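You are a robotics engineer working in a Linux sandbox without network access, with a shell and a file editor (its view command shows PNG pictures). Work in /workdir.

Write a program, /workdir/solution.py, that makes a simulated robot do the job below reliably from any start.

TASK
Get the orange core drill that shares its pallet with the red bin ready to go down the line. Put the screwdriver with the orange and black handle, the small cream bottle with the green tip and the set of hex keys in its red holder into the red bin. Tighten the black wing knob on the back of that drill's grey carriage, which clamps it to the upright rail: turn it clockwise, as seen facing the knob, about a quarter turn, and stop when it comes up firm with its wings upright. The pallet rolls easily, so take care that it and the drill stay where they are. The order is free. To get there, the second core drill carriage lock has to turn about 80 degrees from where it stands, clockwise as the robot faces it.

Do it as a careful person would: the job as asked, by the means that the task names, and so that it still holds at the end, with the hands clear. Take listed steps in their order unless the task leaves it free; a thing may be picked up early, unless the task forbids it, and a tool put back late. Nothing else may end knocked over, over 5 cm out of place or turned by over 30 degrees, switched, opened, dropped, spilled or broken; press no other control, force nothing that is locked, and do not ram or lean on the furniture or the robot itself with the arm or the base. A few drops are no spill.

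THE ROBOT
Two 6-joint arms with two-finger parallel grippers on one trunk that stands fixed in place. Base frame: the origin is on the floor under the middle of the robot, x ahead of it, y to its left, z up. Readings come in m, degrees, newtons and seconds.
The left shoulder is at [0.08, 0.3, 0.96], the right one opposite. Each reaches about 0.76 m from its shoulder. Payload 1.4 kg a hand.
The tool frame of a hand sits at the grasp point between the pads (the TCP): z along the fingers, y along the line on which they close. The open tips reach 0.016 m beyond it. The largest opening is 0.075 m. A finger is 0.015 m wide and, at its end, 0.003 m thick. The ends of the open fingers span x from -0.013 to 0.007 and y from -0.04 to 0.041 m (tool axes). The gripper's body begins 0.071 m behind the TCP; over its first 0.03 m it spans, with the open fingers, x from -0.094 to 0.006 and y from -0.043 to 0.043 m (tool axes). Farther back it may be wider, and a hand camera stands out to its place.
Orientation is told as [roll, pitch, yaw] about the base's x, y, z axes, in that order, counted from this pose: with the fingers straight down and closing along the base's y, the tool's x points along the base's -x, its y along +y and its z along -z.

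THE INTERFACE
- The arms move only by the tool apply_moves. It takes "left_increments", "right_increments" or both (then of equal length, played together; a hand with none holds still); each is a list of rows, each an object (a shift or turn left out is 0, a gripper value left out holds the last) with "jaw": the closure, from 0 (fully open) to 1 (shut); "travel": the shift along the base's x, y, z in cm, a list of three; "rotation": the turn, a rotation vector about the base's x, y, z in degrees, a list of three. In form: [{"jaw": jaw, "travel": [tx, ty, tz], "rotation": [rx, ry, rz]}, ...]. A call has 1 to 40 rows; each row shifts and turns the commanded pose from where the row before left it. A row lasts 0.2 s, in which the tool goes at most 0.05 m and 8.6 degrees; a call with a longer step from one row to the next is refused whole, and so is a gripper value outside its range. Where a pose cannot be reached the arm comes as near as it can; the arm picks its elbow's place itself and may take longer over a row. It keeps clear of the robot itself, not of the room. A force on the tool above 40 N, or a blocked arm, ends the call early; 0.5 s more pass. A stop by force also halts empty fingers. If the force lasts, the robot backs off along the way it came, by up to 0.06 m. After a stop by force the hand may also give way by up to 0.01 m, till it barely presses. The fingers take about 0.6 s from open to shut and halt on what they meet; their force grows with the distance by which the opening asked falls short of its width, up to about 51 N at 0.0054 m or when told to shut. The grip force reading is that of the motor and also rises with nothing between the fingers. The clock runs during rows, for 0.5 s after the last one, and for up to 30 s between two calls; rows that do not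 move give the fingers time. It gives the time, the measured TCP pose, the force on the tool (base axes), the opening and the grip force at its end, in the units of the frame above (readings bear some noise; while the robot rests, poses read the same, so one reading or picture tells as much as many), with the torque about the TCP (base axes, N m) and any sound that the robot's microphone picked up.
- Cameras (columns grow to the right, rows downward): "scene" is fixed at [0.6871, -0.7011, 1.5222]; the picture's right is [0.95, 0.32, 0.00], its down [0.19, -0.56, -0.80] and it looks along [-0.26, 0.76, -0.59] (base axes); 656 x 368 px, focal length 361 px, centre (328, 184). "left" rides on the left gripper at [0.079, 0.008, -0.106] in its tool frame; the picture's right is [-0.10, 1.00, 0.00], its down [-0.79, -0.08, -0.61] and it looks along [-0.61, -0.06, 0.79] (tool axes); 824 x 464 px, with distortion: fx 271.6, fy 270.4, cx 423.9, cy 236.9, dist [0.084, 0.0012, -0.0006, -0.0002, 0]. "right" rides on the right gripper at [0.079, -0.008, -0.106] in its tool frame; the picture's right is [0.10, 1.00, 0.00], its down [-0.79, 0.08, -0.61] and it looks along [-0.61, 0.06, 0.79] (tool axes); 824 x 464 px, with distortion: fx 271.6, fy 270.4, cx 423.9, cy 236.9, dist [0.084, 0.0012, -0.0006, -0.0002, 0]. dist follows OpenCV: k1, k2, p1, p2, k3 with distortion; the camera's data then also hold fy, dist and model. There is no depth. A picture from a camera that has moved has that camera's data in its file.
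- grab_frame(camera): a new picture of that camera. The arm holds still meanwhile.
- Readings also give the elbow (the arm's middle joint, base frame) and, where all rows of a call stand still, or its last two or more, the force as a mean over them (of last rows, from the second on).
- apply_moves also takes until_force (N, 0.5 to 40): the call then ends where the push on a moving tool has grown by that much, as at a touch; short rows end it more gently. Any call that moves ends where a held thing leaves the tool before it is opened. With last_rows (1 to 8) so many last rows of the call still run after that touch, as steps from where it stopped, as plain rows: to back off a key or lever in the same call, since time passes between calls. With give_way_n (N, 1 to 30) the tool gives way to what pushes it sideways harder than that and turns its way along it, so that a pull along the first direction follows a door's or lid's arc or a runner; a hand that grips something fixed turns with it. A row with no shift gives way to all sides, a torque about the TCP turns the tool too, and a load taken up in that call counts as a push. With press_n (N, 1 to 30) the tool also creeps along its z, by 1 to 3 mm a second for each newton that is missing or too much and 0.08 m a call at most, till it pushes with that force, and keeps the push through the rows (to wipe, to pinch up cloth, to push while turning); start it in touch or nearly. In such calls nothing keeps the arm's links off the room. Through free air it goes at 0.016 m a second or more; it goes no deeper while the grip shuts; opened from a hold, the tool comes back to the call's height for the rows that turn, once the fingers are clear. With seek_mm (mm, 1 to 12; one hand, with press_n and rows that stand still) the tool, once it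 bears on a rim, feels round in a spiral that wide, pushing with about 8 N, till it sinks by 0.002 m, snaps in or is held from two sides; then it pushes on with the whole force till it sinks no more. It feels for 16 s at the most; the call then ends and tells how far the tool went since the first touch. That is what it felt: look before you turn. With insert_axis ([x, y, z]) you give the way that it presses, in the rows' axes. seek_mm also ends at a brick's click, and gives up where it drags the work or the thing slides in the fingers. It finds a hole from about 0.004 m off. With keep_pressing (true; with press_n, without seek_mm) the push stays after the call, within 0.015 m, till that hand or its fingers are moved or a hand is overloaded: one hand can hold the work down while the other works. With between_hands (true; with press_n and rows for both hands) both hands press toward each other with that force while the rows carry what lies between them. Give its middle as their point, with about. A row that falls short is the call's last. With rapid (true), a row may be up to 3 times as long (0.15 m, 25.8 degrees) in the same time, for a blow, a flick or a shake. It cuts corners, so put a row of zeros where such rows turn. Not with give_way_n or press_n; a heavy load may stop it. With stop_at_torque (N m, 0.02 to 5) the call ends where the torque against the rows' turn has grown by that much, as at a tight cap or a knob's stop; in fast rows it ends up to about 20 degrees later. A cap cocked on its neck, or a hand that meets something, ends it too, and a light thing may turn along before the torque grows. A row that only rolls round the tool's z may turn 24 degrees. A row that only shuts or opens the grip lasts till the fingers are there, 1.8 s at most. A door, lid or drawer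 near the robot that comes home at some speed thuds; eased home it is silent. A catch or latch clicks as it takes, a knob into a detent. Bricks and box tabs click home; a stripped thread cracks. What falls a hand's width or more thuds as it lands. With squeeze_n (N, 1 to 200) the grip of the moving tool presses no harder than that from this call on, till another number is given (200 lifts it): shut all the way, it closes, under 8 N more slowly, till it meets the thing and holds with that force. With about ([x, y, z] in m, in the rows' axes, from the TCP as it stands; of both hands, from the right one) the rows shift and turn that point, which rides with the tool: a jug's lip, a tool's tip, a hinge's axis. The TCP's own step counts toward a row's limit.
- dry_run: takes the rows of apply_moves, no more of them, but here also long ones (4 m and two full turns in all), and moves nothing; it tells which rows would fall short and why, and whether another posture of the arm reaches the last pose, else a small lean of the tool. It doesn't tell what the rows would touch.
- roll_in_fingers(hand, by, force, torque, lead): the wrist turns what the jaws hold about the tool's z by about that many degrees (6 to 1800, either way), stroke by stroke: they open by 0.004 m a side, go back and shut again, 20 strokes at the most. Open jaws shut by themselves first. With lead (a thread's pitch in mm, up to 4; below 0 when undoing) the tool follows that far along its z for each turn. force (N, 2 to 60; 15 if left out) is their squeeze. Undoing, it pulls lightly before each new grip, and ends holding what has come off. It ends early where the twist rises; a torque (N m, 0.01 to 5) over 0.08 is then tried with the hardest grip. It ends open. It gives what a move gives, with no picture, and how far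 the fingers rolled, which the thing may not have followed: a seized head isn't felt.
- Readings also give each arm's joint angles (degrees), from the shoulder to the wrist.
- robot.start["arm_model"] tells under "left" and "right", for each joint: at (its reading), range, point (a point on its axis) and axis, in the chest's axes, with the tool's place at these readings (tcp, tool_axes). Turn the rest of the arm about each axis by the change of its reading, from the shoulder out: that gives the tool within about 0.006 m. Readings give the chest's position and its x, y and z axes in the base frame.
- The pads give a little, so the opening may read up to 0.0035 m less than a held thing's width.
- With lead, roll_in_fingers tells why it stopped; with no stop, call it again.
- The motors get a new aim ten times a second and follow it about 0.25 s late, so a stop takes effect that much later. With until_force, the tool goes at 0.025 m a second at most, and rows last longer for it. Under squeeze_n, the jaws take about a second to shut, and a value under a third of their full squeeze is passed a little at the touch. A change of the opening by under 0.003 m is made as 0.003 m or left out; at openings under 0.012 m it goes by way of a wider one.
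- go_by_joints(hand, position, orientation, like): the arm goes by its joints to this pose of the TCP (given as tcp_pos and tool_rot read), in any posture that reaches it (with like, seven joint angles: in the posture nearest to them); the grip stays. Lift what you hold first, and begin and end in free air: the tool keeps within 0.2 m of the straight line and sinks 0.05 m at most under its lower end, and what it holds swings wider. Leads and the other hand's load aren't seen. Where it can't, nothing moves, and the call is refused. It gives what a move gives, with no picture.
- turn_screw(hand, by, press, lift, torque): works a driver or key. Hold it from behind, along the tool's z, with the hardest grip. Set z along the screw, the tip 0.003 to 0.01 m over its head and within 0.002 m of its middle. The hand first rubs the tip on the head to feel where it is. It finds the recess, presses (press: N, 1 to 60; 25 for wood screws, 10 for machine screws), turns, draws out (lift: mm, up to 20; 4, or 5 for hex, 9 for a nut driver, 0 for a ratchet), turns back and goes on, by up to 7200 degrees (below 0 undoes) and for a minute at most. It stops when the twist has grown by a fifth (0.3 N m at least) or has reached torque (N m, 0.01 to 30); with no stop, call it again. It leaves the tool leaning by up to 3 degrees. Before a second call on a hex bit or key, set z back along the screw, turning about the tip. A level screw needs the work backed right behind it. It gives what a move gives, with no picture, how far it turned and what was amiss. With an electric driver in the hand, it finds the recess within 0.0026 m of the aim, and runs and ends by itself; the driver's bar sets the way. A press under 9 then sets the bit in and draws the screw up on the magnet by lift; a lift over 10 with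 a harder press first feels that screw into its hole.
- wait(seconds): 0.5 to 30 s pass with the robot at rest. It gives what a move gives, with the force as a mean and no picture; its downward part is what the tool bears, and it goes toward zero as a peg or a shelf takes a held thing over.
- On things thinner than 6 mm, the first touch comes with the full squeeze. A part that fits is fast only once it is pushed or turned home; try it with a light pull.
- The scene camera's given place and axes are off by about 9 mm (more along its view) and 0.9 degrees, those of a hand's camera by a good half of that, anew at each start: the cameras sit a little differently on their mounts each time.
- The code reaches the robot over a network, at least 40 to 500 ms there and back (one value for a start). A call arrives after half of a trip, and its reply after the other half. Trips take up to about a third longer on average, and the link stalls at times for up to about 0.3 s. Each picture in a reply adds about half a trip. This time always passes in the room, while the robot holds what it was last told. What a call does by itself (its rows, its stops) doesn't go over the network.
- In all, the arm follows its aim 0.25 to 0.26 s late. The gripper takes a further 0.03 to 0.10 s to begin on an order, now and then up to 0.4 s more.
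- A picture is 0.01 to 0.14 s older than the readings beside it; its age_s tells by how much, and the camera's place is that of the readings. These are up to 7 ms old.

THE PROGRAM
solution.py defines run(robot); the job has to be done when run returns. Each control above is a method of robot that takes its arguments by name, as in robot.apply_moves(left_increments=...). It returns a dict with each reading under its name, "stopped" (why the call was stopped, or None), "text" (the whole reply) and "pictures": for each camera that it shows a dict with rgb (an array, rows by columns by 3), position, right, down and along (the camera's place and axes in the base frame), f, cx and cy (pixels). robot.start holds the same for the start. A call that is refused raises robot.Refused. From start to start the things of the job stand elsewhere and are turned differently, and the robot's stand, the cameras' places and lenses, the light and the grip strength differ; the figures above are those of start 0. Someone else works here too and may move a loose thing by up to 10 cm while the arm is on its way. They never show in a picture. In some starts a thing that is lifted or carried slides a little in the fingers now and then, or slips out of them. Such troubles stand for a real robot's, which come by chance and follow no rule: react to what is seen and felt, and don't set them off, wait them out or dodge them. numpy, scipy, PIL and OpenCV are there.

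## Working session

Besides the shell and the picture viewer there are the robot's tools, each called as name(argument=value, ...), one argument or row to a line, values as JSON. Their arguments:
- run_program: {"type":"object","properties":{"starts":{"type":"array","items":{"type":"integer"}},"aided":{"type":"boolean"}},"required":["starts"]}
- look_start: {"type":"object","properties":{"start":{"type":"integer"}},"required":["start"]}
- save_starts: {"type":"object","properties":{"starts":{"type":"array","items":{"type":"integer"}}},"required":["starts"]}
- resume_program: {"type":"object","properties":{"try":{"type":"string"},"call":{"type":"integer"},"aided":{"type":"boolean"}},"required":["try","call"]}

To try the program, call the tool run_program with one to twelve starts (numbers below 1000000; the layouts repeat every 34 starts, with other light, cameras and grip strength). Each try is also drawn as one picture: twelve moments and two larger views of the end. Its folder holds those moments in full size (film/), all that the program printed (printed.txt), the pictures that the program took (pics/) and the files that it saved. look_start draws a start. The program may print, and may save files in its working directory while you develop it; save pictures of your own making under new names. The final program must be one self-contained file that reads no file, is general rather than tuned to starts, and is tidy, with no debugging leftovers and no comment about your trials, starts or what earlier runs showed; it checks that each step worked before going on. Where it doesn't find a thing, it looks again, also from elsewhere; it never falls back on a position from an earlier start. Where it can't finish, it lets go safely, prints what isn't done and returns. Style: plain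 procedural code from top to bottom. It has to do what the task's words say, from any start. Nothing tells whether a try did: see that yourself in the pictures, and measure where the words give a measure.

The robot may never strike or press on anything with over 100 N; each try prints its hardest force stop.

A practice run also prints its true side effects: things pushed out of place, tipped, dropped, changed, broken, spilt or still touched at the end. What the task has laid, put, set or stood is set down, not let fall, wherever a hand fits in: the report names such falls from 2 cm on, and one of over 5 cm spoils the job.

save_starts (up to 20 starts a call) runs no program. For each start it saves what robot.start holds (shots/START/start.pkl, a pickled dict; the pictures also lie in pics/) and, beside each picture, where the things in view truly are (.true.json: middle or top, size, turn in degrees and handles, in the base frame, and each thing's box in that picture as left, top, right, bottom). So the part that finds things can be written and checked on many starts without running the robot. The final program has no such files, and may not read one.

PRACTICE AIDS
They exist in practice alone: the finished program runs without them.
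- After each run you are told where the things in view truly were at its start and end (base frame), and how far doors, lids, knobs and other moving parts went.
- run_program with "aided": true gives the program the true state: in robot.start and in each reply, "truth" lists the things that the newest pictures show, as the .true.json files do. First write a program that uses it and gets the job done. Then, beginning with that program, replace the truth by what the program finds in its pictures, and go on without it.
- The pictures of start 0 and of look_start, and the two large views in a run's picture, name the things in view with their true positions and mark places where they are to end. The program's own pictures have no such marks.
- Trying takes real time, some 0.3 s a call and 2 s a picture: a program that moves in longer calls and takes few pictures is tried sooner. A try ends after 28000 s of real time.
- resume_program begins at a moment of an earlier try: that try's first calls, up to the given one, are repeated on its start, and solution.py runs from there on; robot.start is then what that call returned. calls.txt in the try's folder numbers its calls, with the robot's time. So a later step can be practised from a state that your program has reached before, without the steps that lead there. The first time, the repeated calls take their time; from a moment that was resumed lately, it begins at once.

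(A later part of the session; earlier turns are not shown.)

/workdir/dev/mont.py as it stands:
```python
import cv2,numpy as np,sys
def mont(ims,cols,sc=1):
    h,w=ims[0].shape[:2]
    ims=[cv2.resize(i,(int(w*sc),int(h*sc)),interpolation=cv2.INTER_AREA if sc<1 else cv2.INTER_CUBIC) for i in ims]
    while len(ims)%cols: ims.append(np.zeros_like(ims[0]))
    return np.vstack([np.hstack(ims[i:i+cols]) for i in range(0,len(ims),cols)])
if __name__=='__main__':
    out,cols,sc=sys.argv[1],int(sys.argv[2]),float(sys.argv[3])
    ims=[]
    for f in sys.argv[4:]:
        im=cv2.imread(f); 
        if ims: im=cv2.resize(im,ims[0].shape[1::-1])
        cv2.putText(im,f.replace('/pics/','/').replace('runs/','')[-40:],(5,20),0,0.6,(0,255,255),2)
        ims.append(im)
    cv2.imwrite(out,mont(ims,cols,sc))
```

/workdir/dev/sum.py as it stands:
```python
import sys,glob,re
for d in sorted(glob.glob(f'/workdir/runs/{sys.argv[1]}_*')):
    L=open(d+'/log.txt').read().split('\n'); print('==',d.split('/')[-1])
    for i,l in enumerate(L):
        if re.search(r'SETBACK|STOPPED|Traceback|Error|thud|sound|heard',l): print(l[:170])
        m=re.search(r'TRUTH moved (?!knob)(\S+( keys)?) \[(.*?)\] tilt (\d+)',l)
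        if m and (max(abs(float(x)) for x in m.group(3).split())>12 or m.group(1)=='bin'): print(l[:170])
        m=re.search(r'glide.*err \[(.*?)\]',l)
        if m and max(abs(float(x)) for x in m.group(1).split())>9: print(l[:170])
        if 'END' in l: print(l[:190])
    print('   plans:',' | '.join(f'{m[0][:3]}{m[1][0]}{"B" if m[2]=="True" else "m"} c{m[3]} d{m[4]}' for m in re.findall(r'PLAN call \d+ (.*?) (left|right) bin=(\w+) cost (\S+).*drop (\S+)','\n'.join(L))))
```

run_program(
  starts=[52,34,35,36,40,41,42,43,46,47,50,55],
  aided=true,
)

```text
start 52: the program ran to its end; ended at 472 s after 201 calls; force stops 0; side effects: none; picture: runs/017_start52/film.png
truly, at the start (base frame, m): hex key set middle [0.492, 0.047, 0.734], turned -151.0 degrees; parts bin middle [0.573, 0.207, 0.755], turned 108.0 degrees; threadlock bottle middle [0.57, -0.032, 0.782], turned 76.0 degrees; cross screwdriver middle [0.597, -0.21, 0.735], turned 11.0 degrees; second core drill carriage lock middle [0.654, 0.008, 1.094], turned to 90.0 degrees (shut 0.0, open 180.0); conveyor roller middle [0.745, 0.285, 0.637], turned to -0.0 degrees (shut 0.0, open 360.0); conveyor roller middle [0.745, -0.34, 0.637], turned to 0.0 degrees (shut 0.0, open 360.0); conveyor roller middle [0.745, -0.215, 0.637], turned to -0.0 degrees (shut 0.0, open 360.0); conveyor roller middle [0.745, 0.412, 0.637], turned to -0.0 degrees (shut 0.0, open 360.0); conveyor roller middle [0.745, 0.16, 0.637], turned to -0.0 degrees (shut 0.0, open 360.0)
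truly, at the end (base frame, m): hex key set middle [0.552, 0.173, 0.738], turned -170.0 degrees; parts bin middle [0.573, 0.208, 0.755], turned 108.0 degrees; threadlock bottle middle [0.616, 0.242, 0.786], turned 46.0 degrees; cross screwdriver middle [0.58, 0.215, 0.739], turned -13.0 degrees; second core drill carriage lock middle [0.654, 0.009, 1.093], turned to 180.0 degrees (shut 0.0, open 180.0)
truly, parts that move: second core drill carriage lock turns from 0 (shut) to 180 (open) degrees: 90 at the start, 90 to 180 on the way, 180 at the end; conveyor roller turns from 0 (shut) to 360 (open) degrees: -0 at the start, -0 to 1.1 on the way, 1.1 at the end; conveyor roller turns from 0 (shut) to 360 (open) degrees: 0 at the start, 0 to 0 on the way, 0 at the end; conveyor roller turns from 0 (shut) to 360 (open) degrees: -0 at the start, -0 to 1.2 on the way, 1.1 at the end; conveyor roller turns from 0 (shut) to 360 (open) degrees: -0 at the start, -0 to -0 on the way, -0 at the end; conveyor roller turns from 0 (shut) to 360 (open) degrees: -0 at the start, -0 to 1.2 on the way, 1.1 at the end; second core drill feed shaft turns from 0 (shut) to 360 (open) degrees: 1.3 at the start, 1.3 to 2.4 on the way, 2.4 at the end; second core drill carriage slides from 0 (shut) to 256 (open) mm: -0.3 at the start, -0.6 to -0.3 on the way, -0.6 at the end
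Trying again: the place of the screwdriver has changed.
Trying again: the left arm was stopped.

start 34: the program ran to its end; ended at 594 s after 274 calls; force stops 0; side effects: none; picture: runs/017_start34/film.png
truly, at the start (base frame, m): hex key set middle [0.468, -0.037, 0.734], turned 58.0 degrees; parts bin middle [0.555, 0.209, 0.755], turned -98.0 degrees; threadlock bottle middle [0.561, -0.041, 0.782], turned -147.0 degrees; cross screwdriver middle [0.491, -0.221, 0.735], turned 136.0 degrees; second core drill carriage lock middle [0.654, 0.008, 1.094], turned to 90.0 degrees (shut 0.0, open 180.0); conveyor roller middle [0.745, 0.285, 0.637], turned to -0.0 degrees (shut 0.0, open 360.0); conveyor roller middle [0.745, -0.34, 0.637], turned to 0.0 degrees (shut 0.0, open 360.0); conveyor roller middle [0.745, -0.215, 0.637], turned to -0.0 degrees (shut 0.0, open 360.0); conveyor roller middle [0.745, 0.412, 0.637], turned to -0.0 degrees (shut 0.0, open 360.0); conveyor roller middle [0.745, 0.16, 0.637], turned to -0.0 degrees (shut 0.0, open 360.0)
truly, at the end (base frame, m): hex key set middle [0.516, 0.212, 0.745], turned 84.0 degrees; parts bin middle [0.555, 0.21, 0.755], turned -98.0 degrees; threadlock bottle middle [0.615, 0.235, 0.786], turned -47.0 degrees; cross screwdriver middle [0.564, 0.22, 0.739], turned 140.0 degrees; second core drill carriage lock middle [0.654, 0.009, 1.093], turned to 180.0 degrees (shut 0.0, open 180.0); core drill middle [0.8, 0.665, 1.13], turned -2.0 degrees
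truly, parts that move: second core drill carriage lock turns from 0 (shut) to 180 (open) degrees: 90 at the start, 90 to 180 on the way, 180 at the end; conveyor roller turns from 0 (shut) to 360 (open) degrees: -0 at the start, -0 to 2.3 on the way, 2.3 at the end; conveyor roller turns from 0 (shut) to 360 (open) degrees: 0 at the start, 0 to 0 on the way, 0 at the end; conveyor roller turns from 0 (shut) to 360 (open) degrees: -0 at the start, -0 to 2.3 on the way, 2.3 at the end; conveyor roller turns from 0 (shut) to 360 (open) degrees: -0 at the start, -0 to -0 on the way, -0 at the end; conveyor roller turns from 0 (shut) to 360 (open) degrees: -0 at the start, -0 to 2.3 on the way, 2.3 at the end; second core drill feed shaft turns from 0 (shut) to 360 (open) degrees: 1.3 at the start, 1.3 to 2.4 on the way, 2.4 at the end; second core drill switch turns from -25 (shut) to 25 (open) degrees: -25 at the start, -25 to -25 on the way, -25 at the end
Trying again: the place of the screwdriver has changed.
Trying again: the right arm was stopped.
Trying again: the right arm was stopped.
Trying again: the left arm was stopped.

start 35: the program ran to its end; ended at 246 s after 121 calls; force stops 0; side effects: none; picture: runs/017_start35/film.png
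truly, at the start (base frame, m): hex key set middle [0.418, -0.009, 0.734], turned -23.0 degrees; parts bin middle [0.532, 0.176, 0.755], turned -69.0 degrees; threadlock bottle middle [0.398, -0.204, 0.782], turned 2.0 degrees; cross screwdriver middle [0.413, -0.117, 0.735], turned 12.0 degrees; second core drill carriage lock middle [0.604, -0.042, 1.094], turned to 90.0 degrees (shut 0.0, open 180.0); conveyor roller middle [0.695, -0.265, 0.637], turned to -0.0 degrees (shut 0.0, open 360.0); conveyor roller middle [0.695, -0.39, 0.637], turned to 0.0 degrees (shut 0.0, open 360.0); conveyor roller middle [0.695, 0.362, 0.637], turned to -0.0 degrees (shut 0.0, open 360.0); conveyor roller middle [0.695, 0.235, 0.637], turned to -0.0 degrees (shut 0.0, open 360.0); core drill middle [0.72, -0.04, 1.13], turned 1.0 degrees; conveyor roller middle [0.695, -0.14, 0.637], turned to -0.0 degrees (shut 0.0, open 360.0); second pallet turntable middle [0.695, -0.06, 0.708], turned to -0.0 degrees (shut 0.0, open 360.0); conveyor roller middle [0.695, 0.487, 0.637], turned to -0.0 degrees (shut 0.0, open 360.0); conveyor roller middle [0.695, 0.11, 0.637], turned to -0.0 degrees (shut 0.0, open 360.0); line pallet middle [0.695, -0.06, 0.672], turned 0.0 degrees; conveyor roller middle [0.695, -0.515, 0.637], turned to 0.0 degrees (shut 0.0, open 360.0)
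truly, at the end (base frame, m): hex key set middle [0.575, 0.19, 0.746], turned -37.0 degrees; parts bin middle [0.532, 0.176, 0.755], turned -69.0 degrees; threadlock bottle middle [0.479, 0.182, 0.786], turned -25.0 degrees; cross screwdriver middle [0.535, 0.178, 0.739], turned 53.0 degrees; second core drill carriage lock middle [0.604, -0.042, 1.093], turned to 180.0 degrees (shut 0.0, open 180.0); core drill middle [0.75, 0.615, 1.13], turned -2.0 degrees; third pallet turntable middle [0.695, 0.602, 0.708], turned to 0.0 degrees (shut 0.0, open 360.0); conveyor roller middle [0.695, -0.39, 0.637], turned to 0.0 degrees (shut 0.0, open 360.0); conveyor roller middle [0.695, -0.515, 0.637], turned to 0.0 degrees (shut 0.0, open 360.0)
truly, parts that move: second core drill carriage lock turns from 0 (shut) to 180 (open) degrees: 90 at the start, 90 to 180 on the way, 180 at the end; conveyor roller turns from 0 (shut) to 360 (open) degrees: -0 at the start, -0 to 0.1 on the way, 0.1 at the end; conveyor roller turns from 0 (shut) to 360 (open) degrees: 0 at the start, 0 to 0 on the way, 0 at the end; conveyor roller turns from 0 (shut) to 360 (open) degrees: -0 at the start, -0 to -0 on the way, 0 at the end; conveyor roller turns from 0 (shut) to 360 (open) degrees: -0 at the start, -0 to -0 on the way, -0 at the end; conveyor roller turns from 0 (shut) to 360 (open) degrees: -0 at the start, -0 to 0.1 on the way, 0.1 at the end; second pallet turntable turns from 0 (shut) to 360 (open) degrees: -0 at the start, -0 to -0 on the way, -0 at the end; conveyor roller turns from 0 (shut) to 360 (open) degrees: -0 at the start, -0 to -0 on the way, 0 at the end

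start 36: the program ran to its end; ended at 276 s after 139 calls; force stops 0; side effects: none; picture: runs/017_start36/film.png
truly, at the start (base frame, m): hex key set middle [0.598, -0.003, 0.734], turned -24.0 degrees; parts bin middle [0.558, 0.133, 0.755], turned -91.0 degrees; threadlock bottle middle [0.495, -0.013, 0.782], turned 129.0 degrees; cross screwdriver middle [0.536, -0.22, 0.735], turned 118.0 degrees; second core drill carriage lock middle [0.704, -0.042, 1.094], turned to 90.0 degrees (shut 0.0, open 180.0)
truly, at the end (base frame, m): hex key set middle [0.602, 0.131, 0.747], turned -68.0 degrees; parts bin middle [0.558, 0.133, 0.755], turned -91.0 degrees; threadlock bottle middle [0.511, 0.152, 0.786], turned 129.0 degrees; cross screwdriver middle [0.567, 0.128, 0.739], turned 28.0 degrees; second core drill carriage lock middle [0.704, -0.042, 1.093], turned to 180.0 degrees (shut 0.0, open 180.0); third core drill carriage lock middle [0.734, 0.619, 1.09], turned to 0.0 degrees (shut 0.0, open 180.0)
truly, parts that move: second core drill carriage lock turns from 0 (shut) to 180 (open) degrees: 90 at the start, 90 to 180 on the way, 180 at the end; second core drill feed shaft turns from 0 (shut) to 360 (open) degrees: 1.3 at the start, 1.3 to 2.2 on the way, 2.2 at the end; second core drill switch turns from -25 (shut) to 25 (open) degrees: -25 at the start, -25 to -25 on the way, -25 at the end; second core drill carriage slides from 0 (shut) to 256 (open) mm: -0.3 at the start, -0.5 to -0.3 on the way, -0.5 at the end; second pallet turntable turns from 0 (shut) to 360 (open) degrees: -0 at the start, -0.1 to -0 on the way, -0.1 at the end; second core drill water valve turns from 0 (shut) to 80 (open) degrees: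 0 at the start, 0 to 0.1 on the way, 0.1 at the end; third core drill carriage lock turns from 0 (shut) to 180 (open) degrees: 0 at the start, 0 to 0 on the way, 0 at the end; conveyor roller turns from 0 (shut) to 360 (open) degrees: -0 at the start, -0 to -0 on the way, -0 at the end

start 40: the program ran to its end; ended at 466 s after 195 calls; force stops 0; side effects: none; picture: runs/017_start40/film.png
truly, at the start (base frame, m): hex key set middle [0.436, -0.056, 0.734], turned 18.0 degrees; parts bin middle [0.643, 0.132, 0.755], turned 71.0 degrees; threadlock bottle middle [0.611, -0.129, 0.782], turned 108.0 degrees; cross screwdriver middle [0.555, -0.278, 0.735], turned 144.0 degrees; second core drill carriage lock middle [0.654, -0.092, 1.094], turned to 90.0 degrees (shut 0.0, open 180.0); core drill middle [0.77, -0.09, 1.13], turned 1.0 degrees; conveyor roller middle [0.745, -0.315, 0.637], turned to -0.0 degrees (shut 0.0, open 360.0); conveyor roller middle [0.745, 0.312, 0.637], turned to -0.0 degrees (shut 0.0, open 360.0); second pallet turntable middle [0.745, -0.11, 0.708], turned to -0.0 degrees (shut 0.0, open 360.0); conveyor roller middle [0.745, -0.19, 0.637], turned to -0.0 degrees (shut 0.0, open 360.0); conveyor roller middle [0.745, 0.185, 0.637], turned to -0.0 degrees (shut 0.0, open 360.0); conveyor roller middle [0.745, -0.44, 0.637], turned to 0.0 degrees (shut 0.0, open 360.0); conveyor roller middle [0.745, 0.437, 0.637], turned to -0.0 degrees (shut 0.0, open 360.0); line pallet middle [0.745, -0.11, 0.672], turned 0.0 degrees
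truly, at the end (base frame, m): hex key set middle [0.681, 0.121, 0.746], turned -70.0 degrees; parts bin middle [0.643, 0.132, 0.755], turned 71.0 degrees; threadlock bottle middle [0.608, 0.168, 0.786], turned 141.0 degrees; cross screwdriver middle [0.638, 0.135, 0.739], turned 11.0 degrees; second core drill carriage lock middle [0.654, -0.092, 1.093], turned to 180.0 degrees (shut 0.0, open 180.0); core drill middle [0.8, 0.565, 1.13], turned -2.0 degrees; third pallet turntable middle [0.745, 0.552, 0.708], turned to -0.0 degrees (shut 0.0, open 360.0)
truly, parts that move: second core drill carriage lock turns from 0 (shut) to 180 (open) degrees: 90 at the start, 90 to 180 on the way, 180 at the end; conveyor roller turns from 0 (shut) to 360 (open) degrees: -0 at the start, -0.7 to -0 on the way, -0.7 at the end; conveyor roller turns from 0 (shut) to 360 (open) degrees: -0 at the start, -0 to -0 on the way, -0 at the end; second pallet turntable turns from 0 (shut) to 360 (open) degrees: -0 at the start, -0 to 0.1 on the way, 0 at the end; conveyor roller turns from 0 (shut) to 360 (open) degrees: -0 at the start, -0.7 to -0 on the way, -0.7 at the end; conveyor roller turns from 0 (shut) to 360 (open) degrees: -0 at the start, -0.7 to -0 on the way, -0.7 at the end; conveyor roller turns from 0 (shut) to 360 (open) degrees: 0 at the start, 0 to 0 on the way, 0 at the end; conveyor roller turns from 0 (shut) to 360 (open) degrees: -0 at the start, -0 to -0 on the way, -0 at the end
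Trying again: the place of the hex keys has changed.
Trying again: the place of the bottle has changed.

start 41: the program ran to its end; ended at 269 s after 137 calls; force stops 0; side effects: none; picture: runs/017_start41/film.png
truly, at the start (base frame, m): hex key set middle [0.57, -0.01, 0.734], turned 0.0 degrees; parts bin middle [0.544, 0.129, 0.755], turned 69.0 degrees; threadlock bottle middle [0.639, -0.065, 0.782], turned -14.0 degrees; cross screwdriver middle [0.583, -0.25, 0.735], turned 125.0 degrees; second core drill carriage lock middle [0.704, -0.042, 1.094], turned to 90.0 degrees (shut 0.0, open 180.0)
truly, at the end (base frame, m): hex key set middle [0.5, 0.114, 0.738], turned -29.0 degrees; parts bin middle [0.544, 0.128, 0.755], turned 69.0 degrees; threadlock bottle middle [0.594, 0.131, 0.786], turned -5.0 degrees; cross screwdriver middle [0.55, 0.127, 0.739], turned -54.0 degrees; second core drill carriage lock middle [0.704, -0.043, 1.093], turned to 180.0 degrees (shut 0.0, open 180.0); third core drill carriage lock middle [0.734, 0.619, 1.09], turned to 0.0 degrees (shut 0.0, open 180.0)
truly, parts that move: second core drill carriage lock turns from 0 (shut) to 180 (open) degrees: 90 at the start, 90 to 180 on the way, 180 at the end; second core drill feed shaft turns from 0 (shut) to 360 (open) degrees: 1.3 at the start, 1.3 to 2.2 on the way, 2.2 at the end; second core drill switch turns from -25 (shut) to 25 (open) degrees: -25 at the start, -25 to -25 on the way, -25 at the end; second core drill carriage slides from 0 (shut) to 256 (open) mm: -0.3 at the start, -0.5 to -0.3 on the way, -0.5 at the end; second core drill water valve turns from 0 (shut) to 80 (open) degrees: 0 at the start, 0 to 0.1 on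 the way, 0.1 at the end; second pallet turntable turns from 0 (shut) to 360 (open) degrees: -0 at the start, -0 to -0 on the way, 0 at the end; third core drill carriage lock turns from 0 (shut) to 180 (open) degrees: 0 at the start, 0 to 0 on the way, 0 at the end; second core drill spindle turns from 0 (shut) to 360 (open) degrees: 0 at the start, 0 to 0 on the way, 0 at the end

start 42: the program ran to its end; ended at 246 s after 119 calls; force stops 0; side effects: none; picture: runs/017_start42/film.png
truly, at the start (base frame, m): hex key set middle [0.567, -0.098, 0.734], turned 70.0 degrees; parts bin middle [0.486, 0.087, 0.755], turned -80.0 degrees; threadlock bottle middle [0.488, -0.081, 0.782], turned -138.0 degrees; cross screwdriver middle [0.501, -0.296, 0.735], turned -115.0 degrees; second core drill carriage lock middle [0.654, -0.092, 1.094], turned to 90.0 degrees (shut 0.0, open 180.0); core drill middle [0.77, -0.09, 1.13], turned 1.0 degrees; conveyor roller middle [0.745, -0.315, 0.637], turned to -0.0 degrees (shut 0.0, open 360.0); conveyor roller middle [0.745, 0.312, 0.637], turned to -0.0 degrees (shut 0.0, open 360.0); second pallet turntable middle [0.745, -0.11, 0.708], turned to -0.0 degrees (shut 0.0, open 360.0); conveyor roller middle [0.745, -0.19, 0.637], turned to -0.0 degrees (shut 0.0, open 360.0); conveyor roller middle [0.745, 0.185, 0.637], turned to -0.0 degrees (shut 0.0, open 360.0); conveyor roller middle [0.745, 0.437, 0.637], turned to -0.0 degrees (shut 0.0, open 360.0); conveyor roller middle [0.745, -0.44, 0.637], turned to 0.0 degrees (shut 0.0, open 360.0); line pallet middle [0.745, -0.11, 0.672], turned 0.0 degrees
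truly, at the end (base frame, m): hex key set middle [0.52, 0.096, 0.747], turned 62.0 degrees; parts bin middle [0.486, 0.087, 0.755], turned -80.0 degrees; threadlock bottle middle [0.444, 0.054, 0.786], turned 132.0 degrees; cross screwdriver middle [0.485, 0.084, 0.739], turned -24.0 degrees; second core drill carriage lock middle [0.654, -0.092, 1.093], turned to 180.0 degrees (shut 0.0, open 180.0); core drill middle [0.8, 0.565, 1.13], turned -2.0 degrees; third pallet turntable middle [0.745, 0.552, 0.708], turned to -0.0 degrees (shut 0.0, open 360.0)
truly, parts that move: second core drill carriage lock turns from 0 (shut) to 180 (open) degrees: 90 at the start, 90 to 180 on the way, 180 at the end; conveyor roller turns from 0 (shut) to 360 (open) degrees: -0 at the start, -0 to 0.3 on the way, 0.3 at the end; conveyor roller turns from 0 (shut) to 360 (open) degrees: -0 at the start, -0 to -0 on the way, -0 at the end; second pallet turntable turns from 0 (shut) to 360 (open) degrees: -0 at the start, -0.1 to -0 on the way, -0 at the end; conveyor roller turns from 0 (shut) to 360 (open) degrees: -0 at the start, -0 to 0.3 on the way, 0.3 at the end; conveyor roller turns from 0 (shut) to 360 (open) degrees: -0 at the start, -0 to 0.3 on the way, 0.3 at the end; conveyor roller turns from 0 (shut) to 360 (open) degrees: -0 at the start, -0 to -0 on the way, -0 at the end; conveyor roller turns from 0 (shut) to 360 (open) degrees: 0 at the start, 0 to 0 on the way, 0 at the end

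start 43: the program ran to its end; ended at 889 s after 356 calls; force stops 0; side effects: none; picture: runs/017_start43/film.png
truly, at the start (base frame, m): hex key set middle [0.687, 0.031, 0.734], turned 87.0 degrees; parts bin middle [0.525, 0.132, 0.755], turned -164.0 degrees; threadlock bottle middle [0.674, -0.089, 0.782], turned 70.0 degrees; cross screwdriver middle [0.492, -0.226, 0.735], turned -64.0 degrees; second core drill carriage lock middle [0.704, -0.042, 1.094], turned to 90.0 degrees (shut 0.0, open 180.0)
truly, at the end (base frame, m): hex key set middle [0.537, 0.091, 0.746], turned 165.0 degrees; parts bin middle [0.525, 0.132, 0.755], turned -164.0 degrees; threadlock bottle middle [0.49, 0.179, 0.786], turned 88.0 degrees; cross screwdriver middle [0.521, 0.129, 0.731], turned -106.0 degrees; second core drill carriage lock middle [0.704, -0.042, 1.093], turned to 180.0 degrees (shut 0.0, open 180.0); third core drill carriage lock middle [0.734, 0.619, 1.09], turned to 0.0 degrees (shut 0.0, open 180.0)
truly, parts that move: second core drill carriage lock turns from 0 (shut) to 180 (open) degrees: 90 at the start, 90 to 180 on the way, 180 at the end; second core drill feed shaft turns from 0 (shut) to 360 (open) degrees: 1.3 at the start, 1.3 to 2.6 on the way, 2.6 at the end; second core drill switch turns from -25 (shut) to 25 (open) degrees: -25 at the start, -25 to -25 on the way, -25 at the end; second core drill carriage slides from 0 (shut) to 256 (open) mm: -0.3 at the start, -0.6 to -0.3 on the way, -0.6 at the end; second core drill water valve turns from 0 (shut) to 80 (open) degrees: 0 at the start, 0 to 0.1 on the way, 0.1 at the end; second pallet turntable turns from 0 (shut) to 360 (open) degrees: -0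 at the start, -0 to -0 on the way, 0 at the end; conveyor roller turns from 0 (shut) to 360 (open) degrees: -0 at the start, -0.3 to 0.2 on the way, -0.2 at the end; conveyor roller turns from 0 (shut) to 360 (open) degrees: -0 at the start, -0.3 to 0.2 on the way, -0.2 at the end
Trying again: the knob wasn't seen where it should be.
Trying again: the place of the screwdriver has changed.
Trying again: something was in the way of the hex keys.
Not done: tightening the knob.

start 46: the program ran to its end; ended at 292 s after 144 calls; force stops 0; side effects: none; picture: runs/017_start46/film.png
truly, at the start (base frame, m): hex key set middle [0.493, -0.073, 0.734], turned 34.0 degrees; parts bin middle [0.534, 0.145, 0.755], turned 154.0 degrees; threadlock bottle middle [0.607, -0.07, 0.782], turned -179.0 degrees; cross screwdriver middle [0.655, -0.241, 0.735], turned 11.0 degrees; second core drill carriage lock middle [0.704, -0.042, 1.094], turned to 90.0 degrees (shut 0.0, open 180.0)
truly, at the end (base frame, m): hex key set middle [0.541, 0.094, 0.738], turned 52.0 degrees; parts bin middle [0.534, 0.143, 0.755], turned 154.0 degrees; threadlock bottle middle [0.551, 0.193, 0.786], turned -172.0 degrees; cross screwdriver middle [0.538, 0.151, 0.739], turned 31.0 degrees; second core drill carriage lock middle [0.704, -0.043, 1.093], turned to 180.0 degrees (shut 0.0, open 180.0); third core drill carriage lock middle [0.734, 0.619, 1.09], turned to 0.0 degrees (shut 0.0, open 180.0)
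truly, parts that move: second core drill carriage lock turns from 0 (shut) to 180 (open) degrees: 90 at the start, 90 to 180 on the way, 180 at the end; second core drill feed shaft turns from 0 (shut) to 360 (open) degrees: 1.3 at the start, 1.3 to 2.4 on the way, 2.4 at the end; second core drill switch turns from -25 (shut) to 25 (open) degrees: -25 at the start, -25 to -25 on the way, -25 at the end; second core drill carriage slides from 0 (shut) to 256 (open) mm: -0.3 at the start, -0.6 to -0.3 on the way, -0.6 at the end; second core drill water valve turns from 0 (shut) to 80 (open) degrees: 0 at the start, 0 to 0.1 on the way, 0.1 at the end; second pallet turntable turns from 0 (shut) to 360 (open) degrees: -0 at the start, -0 to 0.1 on the way, 0.1 at the end; conveyor roller turns from 0 (shut) to 360 (open) degrees: -0 at the start, -2.4 to -0 on the way, -2.4 at the end; conveyor roller turns from 0 (shut) to 360 (open) degrees: -0 at the start, -2.5 to -0 on the way, -2.5 at the end

start 47: the program ran to its end; ended at 319 s after 146 calls; force stops 0; side effects: none; picture: runs/017_start47/film.png
truly, at the start (base frame, m): hex key set middle [0.431, -0.068, 0.734], turned 13.0 degrees; parts bin middle [0.504, 0.068, 0.755], turned -101.0 degrees; threadlock bottle middle [0.458, -0.261, 0.782], turned -142.0 degrees; cross screwdriver middle [0.556, -0.244, 0.735], turned 71.0 degrees; second core drill carriage lock middle [0.654, -0.092, 1.094], turned to 90.0 degrees (shut 0.0, open 180.0); core drill middle [0.77, -0.09, 1.13], turned 1.0 degrees; conveyor roller middle [0.745, -0.315, 0.637], turned to -0.0 degrees (shut 0.0, open 360.0); conveyor roller middle [0.745, 0.312, 0.637], turned to -0.0 degrees (shut 0.0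, open 360.0); second pallet turntable middle [0.745, -0.11, 0.708], turned to -0.0 degrees (shut 0.0, open 360.0); conveyor roller middle [0.745, -0.19, 0.637], turned to -0.0 degrees (shut 0.0, open 360.0); conveyor roller middle [0.745, 0.185, 0.637], turned to -0.0 degrees (shut 0.0, open 360.0); conveyor roller middle [0.745, 0.437, 0.637], turned to -0.0 degrees (shut 0.0, open 360.0); conveyor roller middle [0.745, -0.44, 0.637], turned to 0.0 degrees (shut 0.0, open 360.0)
truly, at the end (base frame, m): hex key set middle [0.54, 0.061, 0.747], turned 38.0 degrees; parts bin middle [0.504, 0.068, 0.755], turned -101.0 degrees; threadlock bottle middle [0.452, 0.059, 0.786], turned -139.0 degrees; cross screwdriver middle [0.501, 0.065, 0.739], turned -49.0 degrees; second core drill carriage lock middle [0.654, -0.092, 1.093], turned to 180.0 degrees (shut 0.0, open 180.0); third core drill carriage lock middle [0.684, 0.569, 1.09], turned to 0.0 degrees (shut 0.0, open 180.0); core drill middle [0.8, 0.565, 1.13], turned -2.0 degrees; third pallet turntable middle [0.745, 0.552, 0.708], turned to -0.0 degrees (shut 0.0, open 360.0)
truly, parts that move: second core drill carriage lock turns from 0 (shut) to 180 (open) degrees: 90 at the start, 90 to 180 on the way, 180 at the end; conveyor roller turns from 0 (shut) to 360 (open) degrees: -0 at the start, -0 to 0.1 on the way, 0.1 at the end; conveyor roller turns from 0 (shut) to 360 (open) degrees: -0 at the start, -0 to -0 on the way, -0 at the end; second pallet turntable turns from 0 (shut) to 360 (open) degrees: -0 at the start, -0 to -0 on the way, -0 at the end; conveyor roller turns from 0 (shut) to 360 (open) degrees: -0 at the start, -0 to 0.1 on the way, 0.1 at the end; conveyor roller turns from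 0 (shut) to 360 (open) degrees: -0 at the start, -0 to 0.1 on the way, 0.1 at the end; conveyor roller turns from 0 (shut) to 360 (open) degrees: -0 at the start, -0 to -0 on the way, -0 at the end; conveyor roller turns from 0 (shut) to 360 (open) degrees: 0 at the start, 0 to 0 on the way, 0 at the end

start 50: the program ran to its end; ended at 257 s after 122 calls; force stops 0; side effects: none; picture: runs/017_start50/film.png
truly, at the start (base frame, m): hex key set middle [0.52, 0.04, 0.734], turned 0.0 degrees; parts bin middle [0.504, 0.193, 0.755], turned -58.0 degrees; threadlock bottle middle [0.568, -0.042, 0.782], turned 56.0 degrees; cross screwdriver middle [0.595, -0.219, 0.735], turned 27.0 degrees; second core drill carriage lock middle [0.654, 0.008, 1.094], turned to 90.0 degrees (shut 0.0, open 180.0); conveyor roller middle [0.745, 0.285, 0.637], turned to -0.0 degrees (shut 0.0, open 360.0); conveyor roller middle [0.745, -0.34, 0.637], turned to 0.0 degrees (shut 0.0, open 360.0); conveyor roller middle [0.745, -0.215, 0.637], turned to -0.0 degrees (shut 0.0, open 360.0); conveyor roller middle [0.745, 0.412, 0.637], turned to -0.0 degrees (shut 0.0, open 360.0); conveyor roller middle [0.745, 0.16, 0.637], turned to -0.0 degrees (shut 0.0, open 360.0)
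truly, at the end (base frame, m): hex key set middle [0.535, 0.214, 0.747], turned 82.0 degrees; parts bin middle [0.504, 0.194, 0.755], turned -58.0 degrees; threadlock bottle middle [0.476, 0.152, 0.786], turned -4.0 degrees; cross screwdriver middle [0.509, 0.195, 0.739], turned 0.0 degrees; second core drill carriage lock middle [0.654, 0.008, 1.093], turned to 180.0 degrees (shut 0.0, open 180.0); core drill middle [0.8, 0.665, 1.13], turned -2.0 degrees
truly, parts that move: second core drill carriage lock turns from 0 (shut) to 180 (open) degrees: 90 at the start, 90 to 180 on the way, 180 at the end; conveyor roller turns from 0 (shut) to 360 (open) degrees: -0 at the start, -0.1 to 0.4 on the way, 0.4 at the end; conveyor roller turns from 0 (shut) to 360 (open) degrees: 0 at the start, 0 to 0 on the way, 0 at the end; conveyor roller turns from 0 (shut) to 360 (open) degrees: -0 at the start, -0 to -0 on the way, -0 at the end; conveyor roller turns from 0 (shut) to 360 (open) degrees: -0 at the start, -0 to -0 on the way, -0 at the end; conveyor roller turns from 0 (shut) to 360 (open) degrees: -0 at the start, -0.1 to 0.4 on the way, 0.4 at the end; second core drill feed shaft turns from 0 (shut) to 360 (open) degrees: 1.3 at the start, 1.3 to 2.3 on the way, 2.3 at the end; second core drill carriage slides from 0 (shut) to 256 (open) mm: -0.3 at the start, -0.6 to -0.3 on the way, -0.6 at the end

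start 55: the program ran to its end; ended at 517 s after 206 calls; force stops 0; side effects: none; picture: runs/017_start55/film.png
truly, at the start (base frame, m): hex key set middle [0.648, -0.006, 0.734], turned -44.0 degrees; parts bin middle [0.529, 0.184, 0.755], turned -53.0 degrees; threadlock bottle middle [0.534, -0.174, 0.782], turned 115.0 degrees; cross screwdriver middle [0.58, -0.1, 0.735], turned 0.0 degrees; second core drill carriage lock middle [0.704, 0.008, 1.094], turned to 90.0 degrees (shut 0.0, open 180.0)
truly, at the end (base frame, m): hex key set middle [0.562, 0.222, 0.742], turned -9.0 degrees; parts bin middle [0.529, 0.184, 0.755], turned -53.0 degrees; threadlock bottle middle [0.509, 0.136, 0.786], turned 92.0 degrees; cross screwdriver middle [0.53, 0.182, 0.739], turned 2.0 degrees; second core drill carriage lock middle [0.704, 0.008, 1.093], turned to 180.0 degrees (shut 0.0, open 180.0); third core drill carriage lock middle [0.734, 0.669, 1.09], turned to 0.0 degrees (shut 0.0, open 180.0)
truly, parts that move: second core drill carriage lock turns from 0 (shut) to 180 (open) degrees: 90 at the start, 90 to 180 on the way, 180 at the end; second core drill feed shaft turns from 0 (shut) to 360 (open) degrees: 1.3 at the start, 1.3 to 2.5 on the way, 2.5 at the end; second core drill switch turns from -25 (shut) to 25 (open) degrees: -25 at the start, -25 to -25 on the way, -25 at the end; second core drill carriage slides from 0 (shut) to 256 (open) mm: -0.3 at the start, -0.6 to -0.3 on the way, -0.6 at the end; second core drill water valve turns from 0 (shut) to 80 (open) degrees: 0 at the start, 0 to 0.1 on the way, 0.1 at the end; second pallet turntable turns from 0 (shut) to 360 (open) degrees: -0 at the start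, -0 to -0 on the way, 0 at the end; conveyor roller turns from 0 (shut) to 360 (open) degrees: -0 at the start, -0 to -0 on the way, -0 at the end; second core drill spindle turns from 0 (shut) to 360 (open) degrees: 0 at the start, 0 to 0 on the way, -0 at the end
Trying again: the left arm was stopped.
Trying again: the left arm was stopped.
```

```bash
cd /workdir && python dev/sum.py 017 | cut -c1-220
```

```text
== 017_start34
[  124]    TRUTH moved screwdriver [76. -7.  0.] tilt 22 
[  124] SETBACK call 59 the place of the screwdriver has changed
[  202]    STOPPED stopped in row 5 (right hand): the held thing left the tool; the commanded pose is now the measured one
[  202] SETBACK call 94 the right arm was stopped
[  274]    STOPPED stopped in row 5 (right hand): the held thing left the tool; the commanded pose is now the measured one
[  274] SETBACK call 128 the right arm was stopped
[  437]    STOPPED stopped in row 5 (left hand): the held thing left the tool; the commanded pose is now the measured one
[  437] SETBACK call 207 the left arm was stopped
[  594] END bin -2,7,0 1.5 | knob -4,5,-1 -0.1 | bott -5,4,-1 | hex  -5,9,-8 -0.2 | scre -0,5,-3 0.6 real 1691 cpu 173 views 83
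   plans: scrrm c9.4 d1 | scrrm c8.2 d-0 | scrrm c9.1 d0 | scrrm c8.7 d-1 | scrrm c7.1 d0 | scrlB c7.1 d5 | scrlB c4.9 d4 | hexlB c6.5 d11 | hexlB c5.9 d10 | hexlB c2.5 d9 | botlB c2.7 d2 | botlB c1.9 d2
== 017_start35
[  246] END bin 1,1,0 -0.5 | knob -4,2,-2 -0.4 | bott 2,-3,-2 | hex  1,-2,-4 0.8 | scre -1,-2,-3 2.5 real 624 cpu 55 views 31
   plans: scrlB c5.8 d8 | scrlB c3.9 d7 | hexlB c4.9 d13 | hexlB c3.0 d11 | botlB c1.7 d2 | botlB c0.7 d2
== 017_start36
[  276] END bin -4,-3,0 0.8 | knob -9,1,-1 0.8 | bott -5,-5,-2 | hex  2,-5,-3 -3.1 | scre -9,-6,-6 2.0 real 770 cpu 66 views 35
   plans: scrrm c8.3 d1 | scrrm c7.4 d0 | scrlB c5.9 d10 | scrlB c4.3 d10 | hexlB c7.0 d9 | hexlB c3.0 d8 | botlB c1.5 d2 | botlB c0.6 d2
== 017_start40
[  186] SETBACK call 79 the place of the hex keys has changed
[  306] SETBACK call 128 the place of the bottle has changed
[  466] END bin -16,2,0 0.1 | knob -18,3,-2 0.1 | bott -14,1,-1 | hex  -8,-5,-4 -1.3 | scre -19,-2,-4 2.2 real 1220 cpu 100 views 58
   plans: scrrm c9.8 d-0 | scrrm c8.3 d0 | scrlB c5.7 d7 | scrlB c6.9 d1 | scrlB c4.3 d3 | hexlB c4.8 d6 | hexlB c6.2 d14 | hexlB c5.3 d14 | botlB c3.1 d2 | botlB c1.2 d2
== 017_start41
[  268] END bin 7,7,0 0.5 | knob -1,4,-1 -0.3 | bott 3,2,-1 | hex  10,4,-0 -0.3 | scre 4,10,-3 -1.3 real 682 cpu 59 views 35
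   plans: scrrm c9.5 d1 | scrrm c8.1 d0 | scrlB c6.1 d10 | scrlB c4.4 d11 | hexlB c4.6 d5 | hexlB c2.9 d8 | botrB c2.4 d2 | botrB c1.6 d2
== 017_start42
[  246] END bin -3,5,0 0.4 | knob -7,6,-1 0.2 | bott -4,3,-1 | hex  -2,5,-7 -0.5 | scre -6,4,-2 -0.4 real 619 cpu 52 views 31
   plans: scrrB c6.1 d-1 | scrrB c4.2 d3 | hexrB c5.9 d13 | hexrB c3.8 d12 | botlB c1.6 d2 | botlB c0.8 d2
== 017_start43
[  116] SETBACK call 52 the knob wasn't seen where it should be
[  578]    TRUTH moved screwdriver [91. 42. -7.] tilt 166 
[  578] SETBACK call 239 the place of the screwdriver has changed
[  707]    TRUTH moved screwdriver [  1.   0. -14.] tilt 173 
[  759]   glide left [445.9 -69.  745.5] err [ 8.4 -3.  16. ] 3.0 F [-4.2, 3.5, 4.4] w 35.7
[  759] SETBACK call 301 something was in the way of the hex keys
[  780]   glide left [463.8 -60.2 746.3] err [ 5.6 -1.6 13.9] 2.4 F [-6.1, 5.2, 4.4] w 35.7
[  889] END bin -8,4,0 0.5 | knob LOST | bott -8,1,-0 | hex  -8,2,-7 0.1 | scre -8,9,5 -2.7 real 2056 cpu 310 views 133
   plans: scrrB c5.9 d8 | scrlB c8.5 d14 | scrlB c6.2 d16 | hexlm c22.6 d2 | hexlm c6.2 d2 | hexlm c7.7 d2 | hexlm c6.7 d2 | hexlB c4.4 d10 | hexlB c2.7 d10 | botrB c2.5 d2 | botrB c1.1 d2
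== 017_start46
[  292] END bin -15,1,0 0.1 | knob -18,2,0 -0.9 | bott -19,2,-1 | hex  -13,5,-1 -0.6 | scre -20,0,-3 1.0 real 712 cpu 64 views 41
   plans: scrrB c7.8 d1 | scrrB c5.7 d-1 | hexrB c5.3 d10 | hexrB c3.6 d7 | botlB c2.0 d2 | botlB c1.2 d2
== 017_start47
[  319] END bin -8,11,0 0.3 | knob -10,7,0 2.0 | bott -7,7,-1 | hex  -4,13,-6 -1.1 | scre -8,12,-5 0.3 real 743 cpu 67 views 41
   plans: scrrB c5.0 d5 | scrrB c4.0 d7 | hexlB c4.1 d9 | hexlB c2.9 d9 | botrB c1.8 d2 | botrB c0.8 d2
== 017_start50
[  257] END bin -10,-3,0 0.1 | knob -14,-6,1 -0.2 | bott -11,-6,-2 | hex  -9,1,-8 1.4 | scre -16,-2,-4 -0.7 real 624 cpu 53 views 31
   plans: scrrB c7.6 d5 | scrrB c5.9 d5 | hexlB c5.6 d12 | hexlB c3.1 d10 | botlB c1.4 d2 | botlB c0.5 d2
== 017_start52
[  188]    TRUTH moved screwdriver [  9. -61.   0.] tilt 22 
[  188] SETBACK call 81 the place of the screwdriver has changed
[  324]    STOPPED stopped in row 5 (left hand): the held thing left the tool; the commanded pose is now the measured one
[  324] SETBACK call 137 the left arm was stopped
[  471] END bin -8,2,0 0.2 | knob -9,-0,2 0.4 | bott -8,-0,-2 | hex  -9,-1,-1 -0.2 | scre -11,2,-3 -0.1 real 1227 cpu 104 views 59
   plans: scrrm c7.2 d-0 | scrrm c6.4 d0 | scrlB c4.9 d7 | scrlB c5.8 d5 | scrlB c3.7 d7 | hexlB c3.3 d5 | hexlB c3.2 d6 | hexlB c1.8 d6 | botlB c2.0 d2 | botlB c0.9 d2
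== 017_start55
[  160]    STOPPED stopped in row 5 (left hand): the held thing left the tool; the commanded pose is now the measured one
[  160] SETBACK call 64 the left arm was stopped
[  284]    STOPPED stopped in row 7 (left hand): the held thing left the tool; the commanded pose is now the measured one
[  284] SETBACK call 116 the left arm was stopped
[  393]    TRUTH moved hex keys [ 2. 13. -3.] tilt 76 
[  516] END bin -0,-3,0 0.5 | knob -5,-2,1 0.9 | bott -2,2,0 | hex  -102,-24,-5 51.1 | scre -3,2,-5 1.7 real 1292 cpu 115 views 65
   plans: scrlB c8.2 d12 | scrlB c5.4 d7 | scrlB c4.0 d7 | hexlB c10.9 d12 | hexlB c12.7 d14 | hexlB c5.0 d14 | botlB c1.7 d2 | botlB c0.6 d2
```

```bash
cd /workdir && grep -v "jaw" runs/017_start43/log.txt | cut -c1-200 | sed -n '1,42p'; grep -n "search knob" runs/017_start43/log.txt; cd runs/017_start43 && python ../../dev/mont.py /workdir/out/a.png 2 1 look016.jpg look017.jpg look018.jpg look024.jpg look025.jpg look032.jpg
```

```text
[   60]   search bin 16 True
[   60]   search drill 16 True
[   60]   search knob 15 True
[   60]   search bottle 16 True
[   60]   search hex keys 16 True
[   60]   search screwdriver 16 True
[   60] survey [0, 0, 1, 2, 3, 5, 5, 6, 5, 7, 6, 8, 8, 8, 8, 8] bin -14,-2,0 -0.4 | knob -17,-1,-2 0.2 | bott -15,-1,0 | hex  -13,-1,0 -1.1 | scre -18,-1,1 -1.8 drill yaw 0.3
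[   60]   fit left [ 0.5  0.6  0.6  1.5  0.7  0.5 -0.5  0.1 -1.  -0.  -1.1  0.1  0.4  0.4  0.5  0.2 -0.8  0. ]
[   60]   fit right [-0.1  0.1  0.5  1.  -0.4 -0.1  0.6 -0.2  0.5 -0.9 -0.4 -0.  -0.4 -0.4 -0.1 -0.3 -0.9 -0. ]
[   88] look 16 right links 6 play 0.7: bin -14,-2,0 -0.5 | knob -17,-1,-2 0.2 | bott -15,-1,0 | hex  -15,0,0 -0.9 | scre -18,-1,1 -1.8 
[   88]   knob knob -18,0,-3 3.3 true 90.0
[   92]   glide right [ 645.3  -46.2 1091.1] err [ 0.2 -0.2  0.1] 0.1 F [-5.2, -2.9, -0.6] w 36.0
[   92] look 17 right links 6 play 0.9: bin -14,-2,0 -0.5 | knob -18,0,-3 3.3 | bott -15,-1,0 | hex  -15,0,0 -0.9 | scre -18,-1,1 -1.8 
[   92]   knob knob -18,0,-4 6.9 true 90.0
[   95]   glide right [ 679.9  -45.6 1089.9] err [-0.3 -1.3 -0.3] 0.4 F [-7.7, -4.2, -0.8] w 36.0
[   96]    TRUTH moved knob [0. 0. 0.] tilt None 93.2
[   99]    TRUTH moved knob [0. 0. 0.] tilt None 110.8
[  102]    TRUTH moved knob [0. 0. 0.] tilt None 135.6
[  104]    TRUTH moved knob [0. 0. 0.] tilt None 161.1
[  106]    TRUTH moved knob [0. 0. 0.] tilt None 164.7
[  107]    TRUTH moved knob [0. 0. 0.] tilt None 168.9
[  109]    TRUTH moved knob [0. 0. 0.] tilt None 172.5
[  111]    TRUTH moved knob [0. 0. 0.] tilt None 176.7
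[  112]    TRUTH moved knob [0. 0. 0.] tilt None 180.0
[  116]   glide right [ 620.2  -40.4 1088.3] err [-0.1  2.  -1.1] 0.4 F [5.1, 2.6, 0.8] w 36.0
[  116] look 18 right links 0 play 0.0: bin -14,-2,0 -0.5 | knob -18,0,-4 -0.0 | bott -15,-1,0 | hex  -15,0,0 -0.9 | scre -18,-1,1 -0.8 
[  116] SETBACK call 52 the knob wasn't seen where it should be
[  126] look 19 left links 6 play 0.9: bin -13,-1,0 -0.1 | knob LOST | bott -16,-2,0 | hex  -15,-1,0 -0.9 | scre -18,-1,1 -0.8 
[  130] look 20 left links 6 play 0.7: bin -15,0,0 -0.5 | knob LOST | bott -16,0,0 | hex  -12,-2,0 -1.5 | scre -17,-0,1 -1.7 
[  134] look 21 left links 6 play 0.8: bin -15,-2,0 -0.3 | knob LOST | bott -15,-0,0 | hex  -13,-2,0 -1.9 | scre -15,-1,1 -0.5 
[  141] look 22 left links 6 play 0.9: bin -14,-1,0 -0.8 | knob LOST | bott -15,-1,0 | hex  -12,-2,0 -1.9 | scre -15,-0,1 -0.4 
[  145] look 23 left links 6 play 0.8: bin -15,-2,0 -0.0 | knob LOST | bott -17,-0,0 | hex  -13,-2,0 -1.9 | scre -15,-0,1 -0.4 
[  149] look 24 left links 6 play 0.8: bin -14,-1,0 -0.4 | knob LOST | bott -16,-1,0 | hex  -13,-1,0 -0.8 | scre -15,-0,1 -0.4 
[  152] look 25 left links 5 play 0.3: bin -13,0,0 0.6 | knob LOST | bott -16,-2,0 | hex  -13,-1,0 -0.1 | scre -15,-0,1 -0.4 
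[  163] look 26 right links 6 play 1.1: bin -13,0,0 0.6 | knob LOST | bott -17,-2,0 | hex  -14,-0,0 -0.7 | scre -16,-0,1 -1.6 
[  167] look 27 right links 6 play 0.6: bin -14,-2,0 0.1 | knob LOST | bott -18,-1,0 | hex  -15,-2,0 -0.3 | scre -16,1,1 -1.1 
[  171] look 28 right links 6 play 0.7: bin -14,-2,0 0.5 | knob LOST | bott -18,-1,0 | hex  -14,-1,0 -1.0 | scre -16,1,1 -1.0 
[  177] look 29 right links 6 play 0.7: bin -11,-3,0 1.0 | knob LOST | bott -18,-0,0 | hex  -12,-2,0 -0.3 | scre -18,1,1 -1.0 
[  181] look 30 right links 6 play 0.9: bin -11,-6,0 0.9 | knob LOST | bott -18,-1,0 | hex  -12,1,0 -0.9 | scre -15,2,1 -0.9 
[  186] look 31 right links 6 play 0.5: bin -12,-1,0 -0.0 | knob LOST | bott -17,-1,0 | hex  -13,1,0 -0.8 | scre -15,2,1 -0.9 
[  189] look 32 right links 6 play 0.5: bin -12,-1,0 -0.0 | knob LOST | bott -16,-1,0 | hex  -11,0,0 -1.4 | scre -18,0,1 -1.1 
[  189]   search knob 13 False
5:[   60]   search knob 15 True
48:[  189]   search knob 13 False
63:[  259]   search knob 13 False
78:[  332]   search knob 13 False
93:[  408]   search knob 13 False
108:[  485]   search knob 13 False
123:[  565]   search knob 12 False
143:[  658]   search knob 9 False
```

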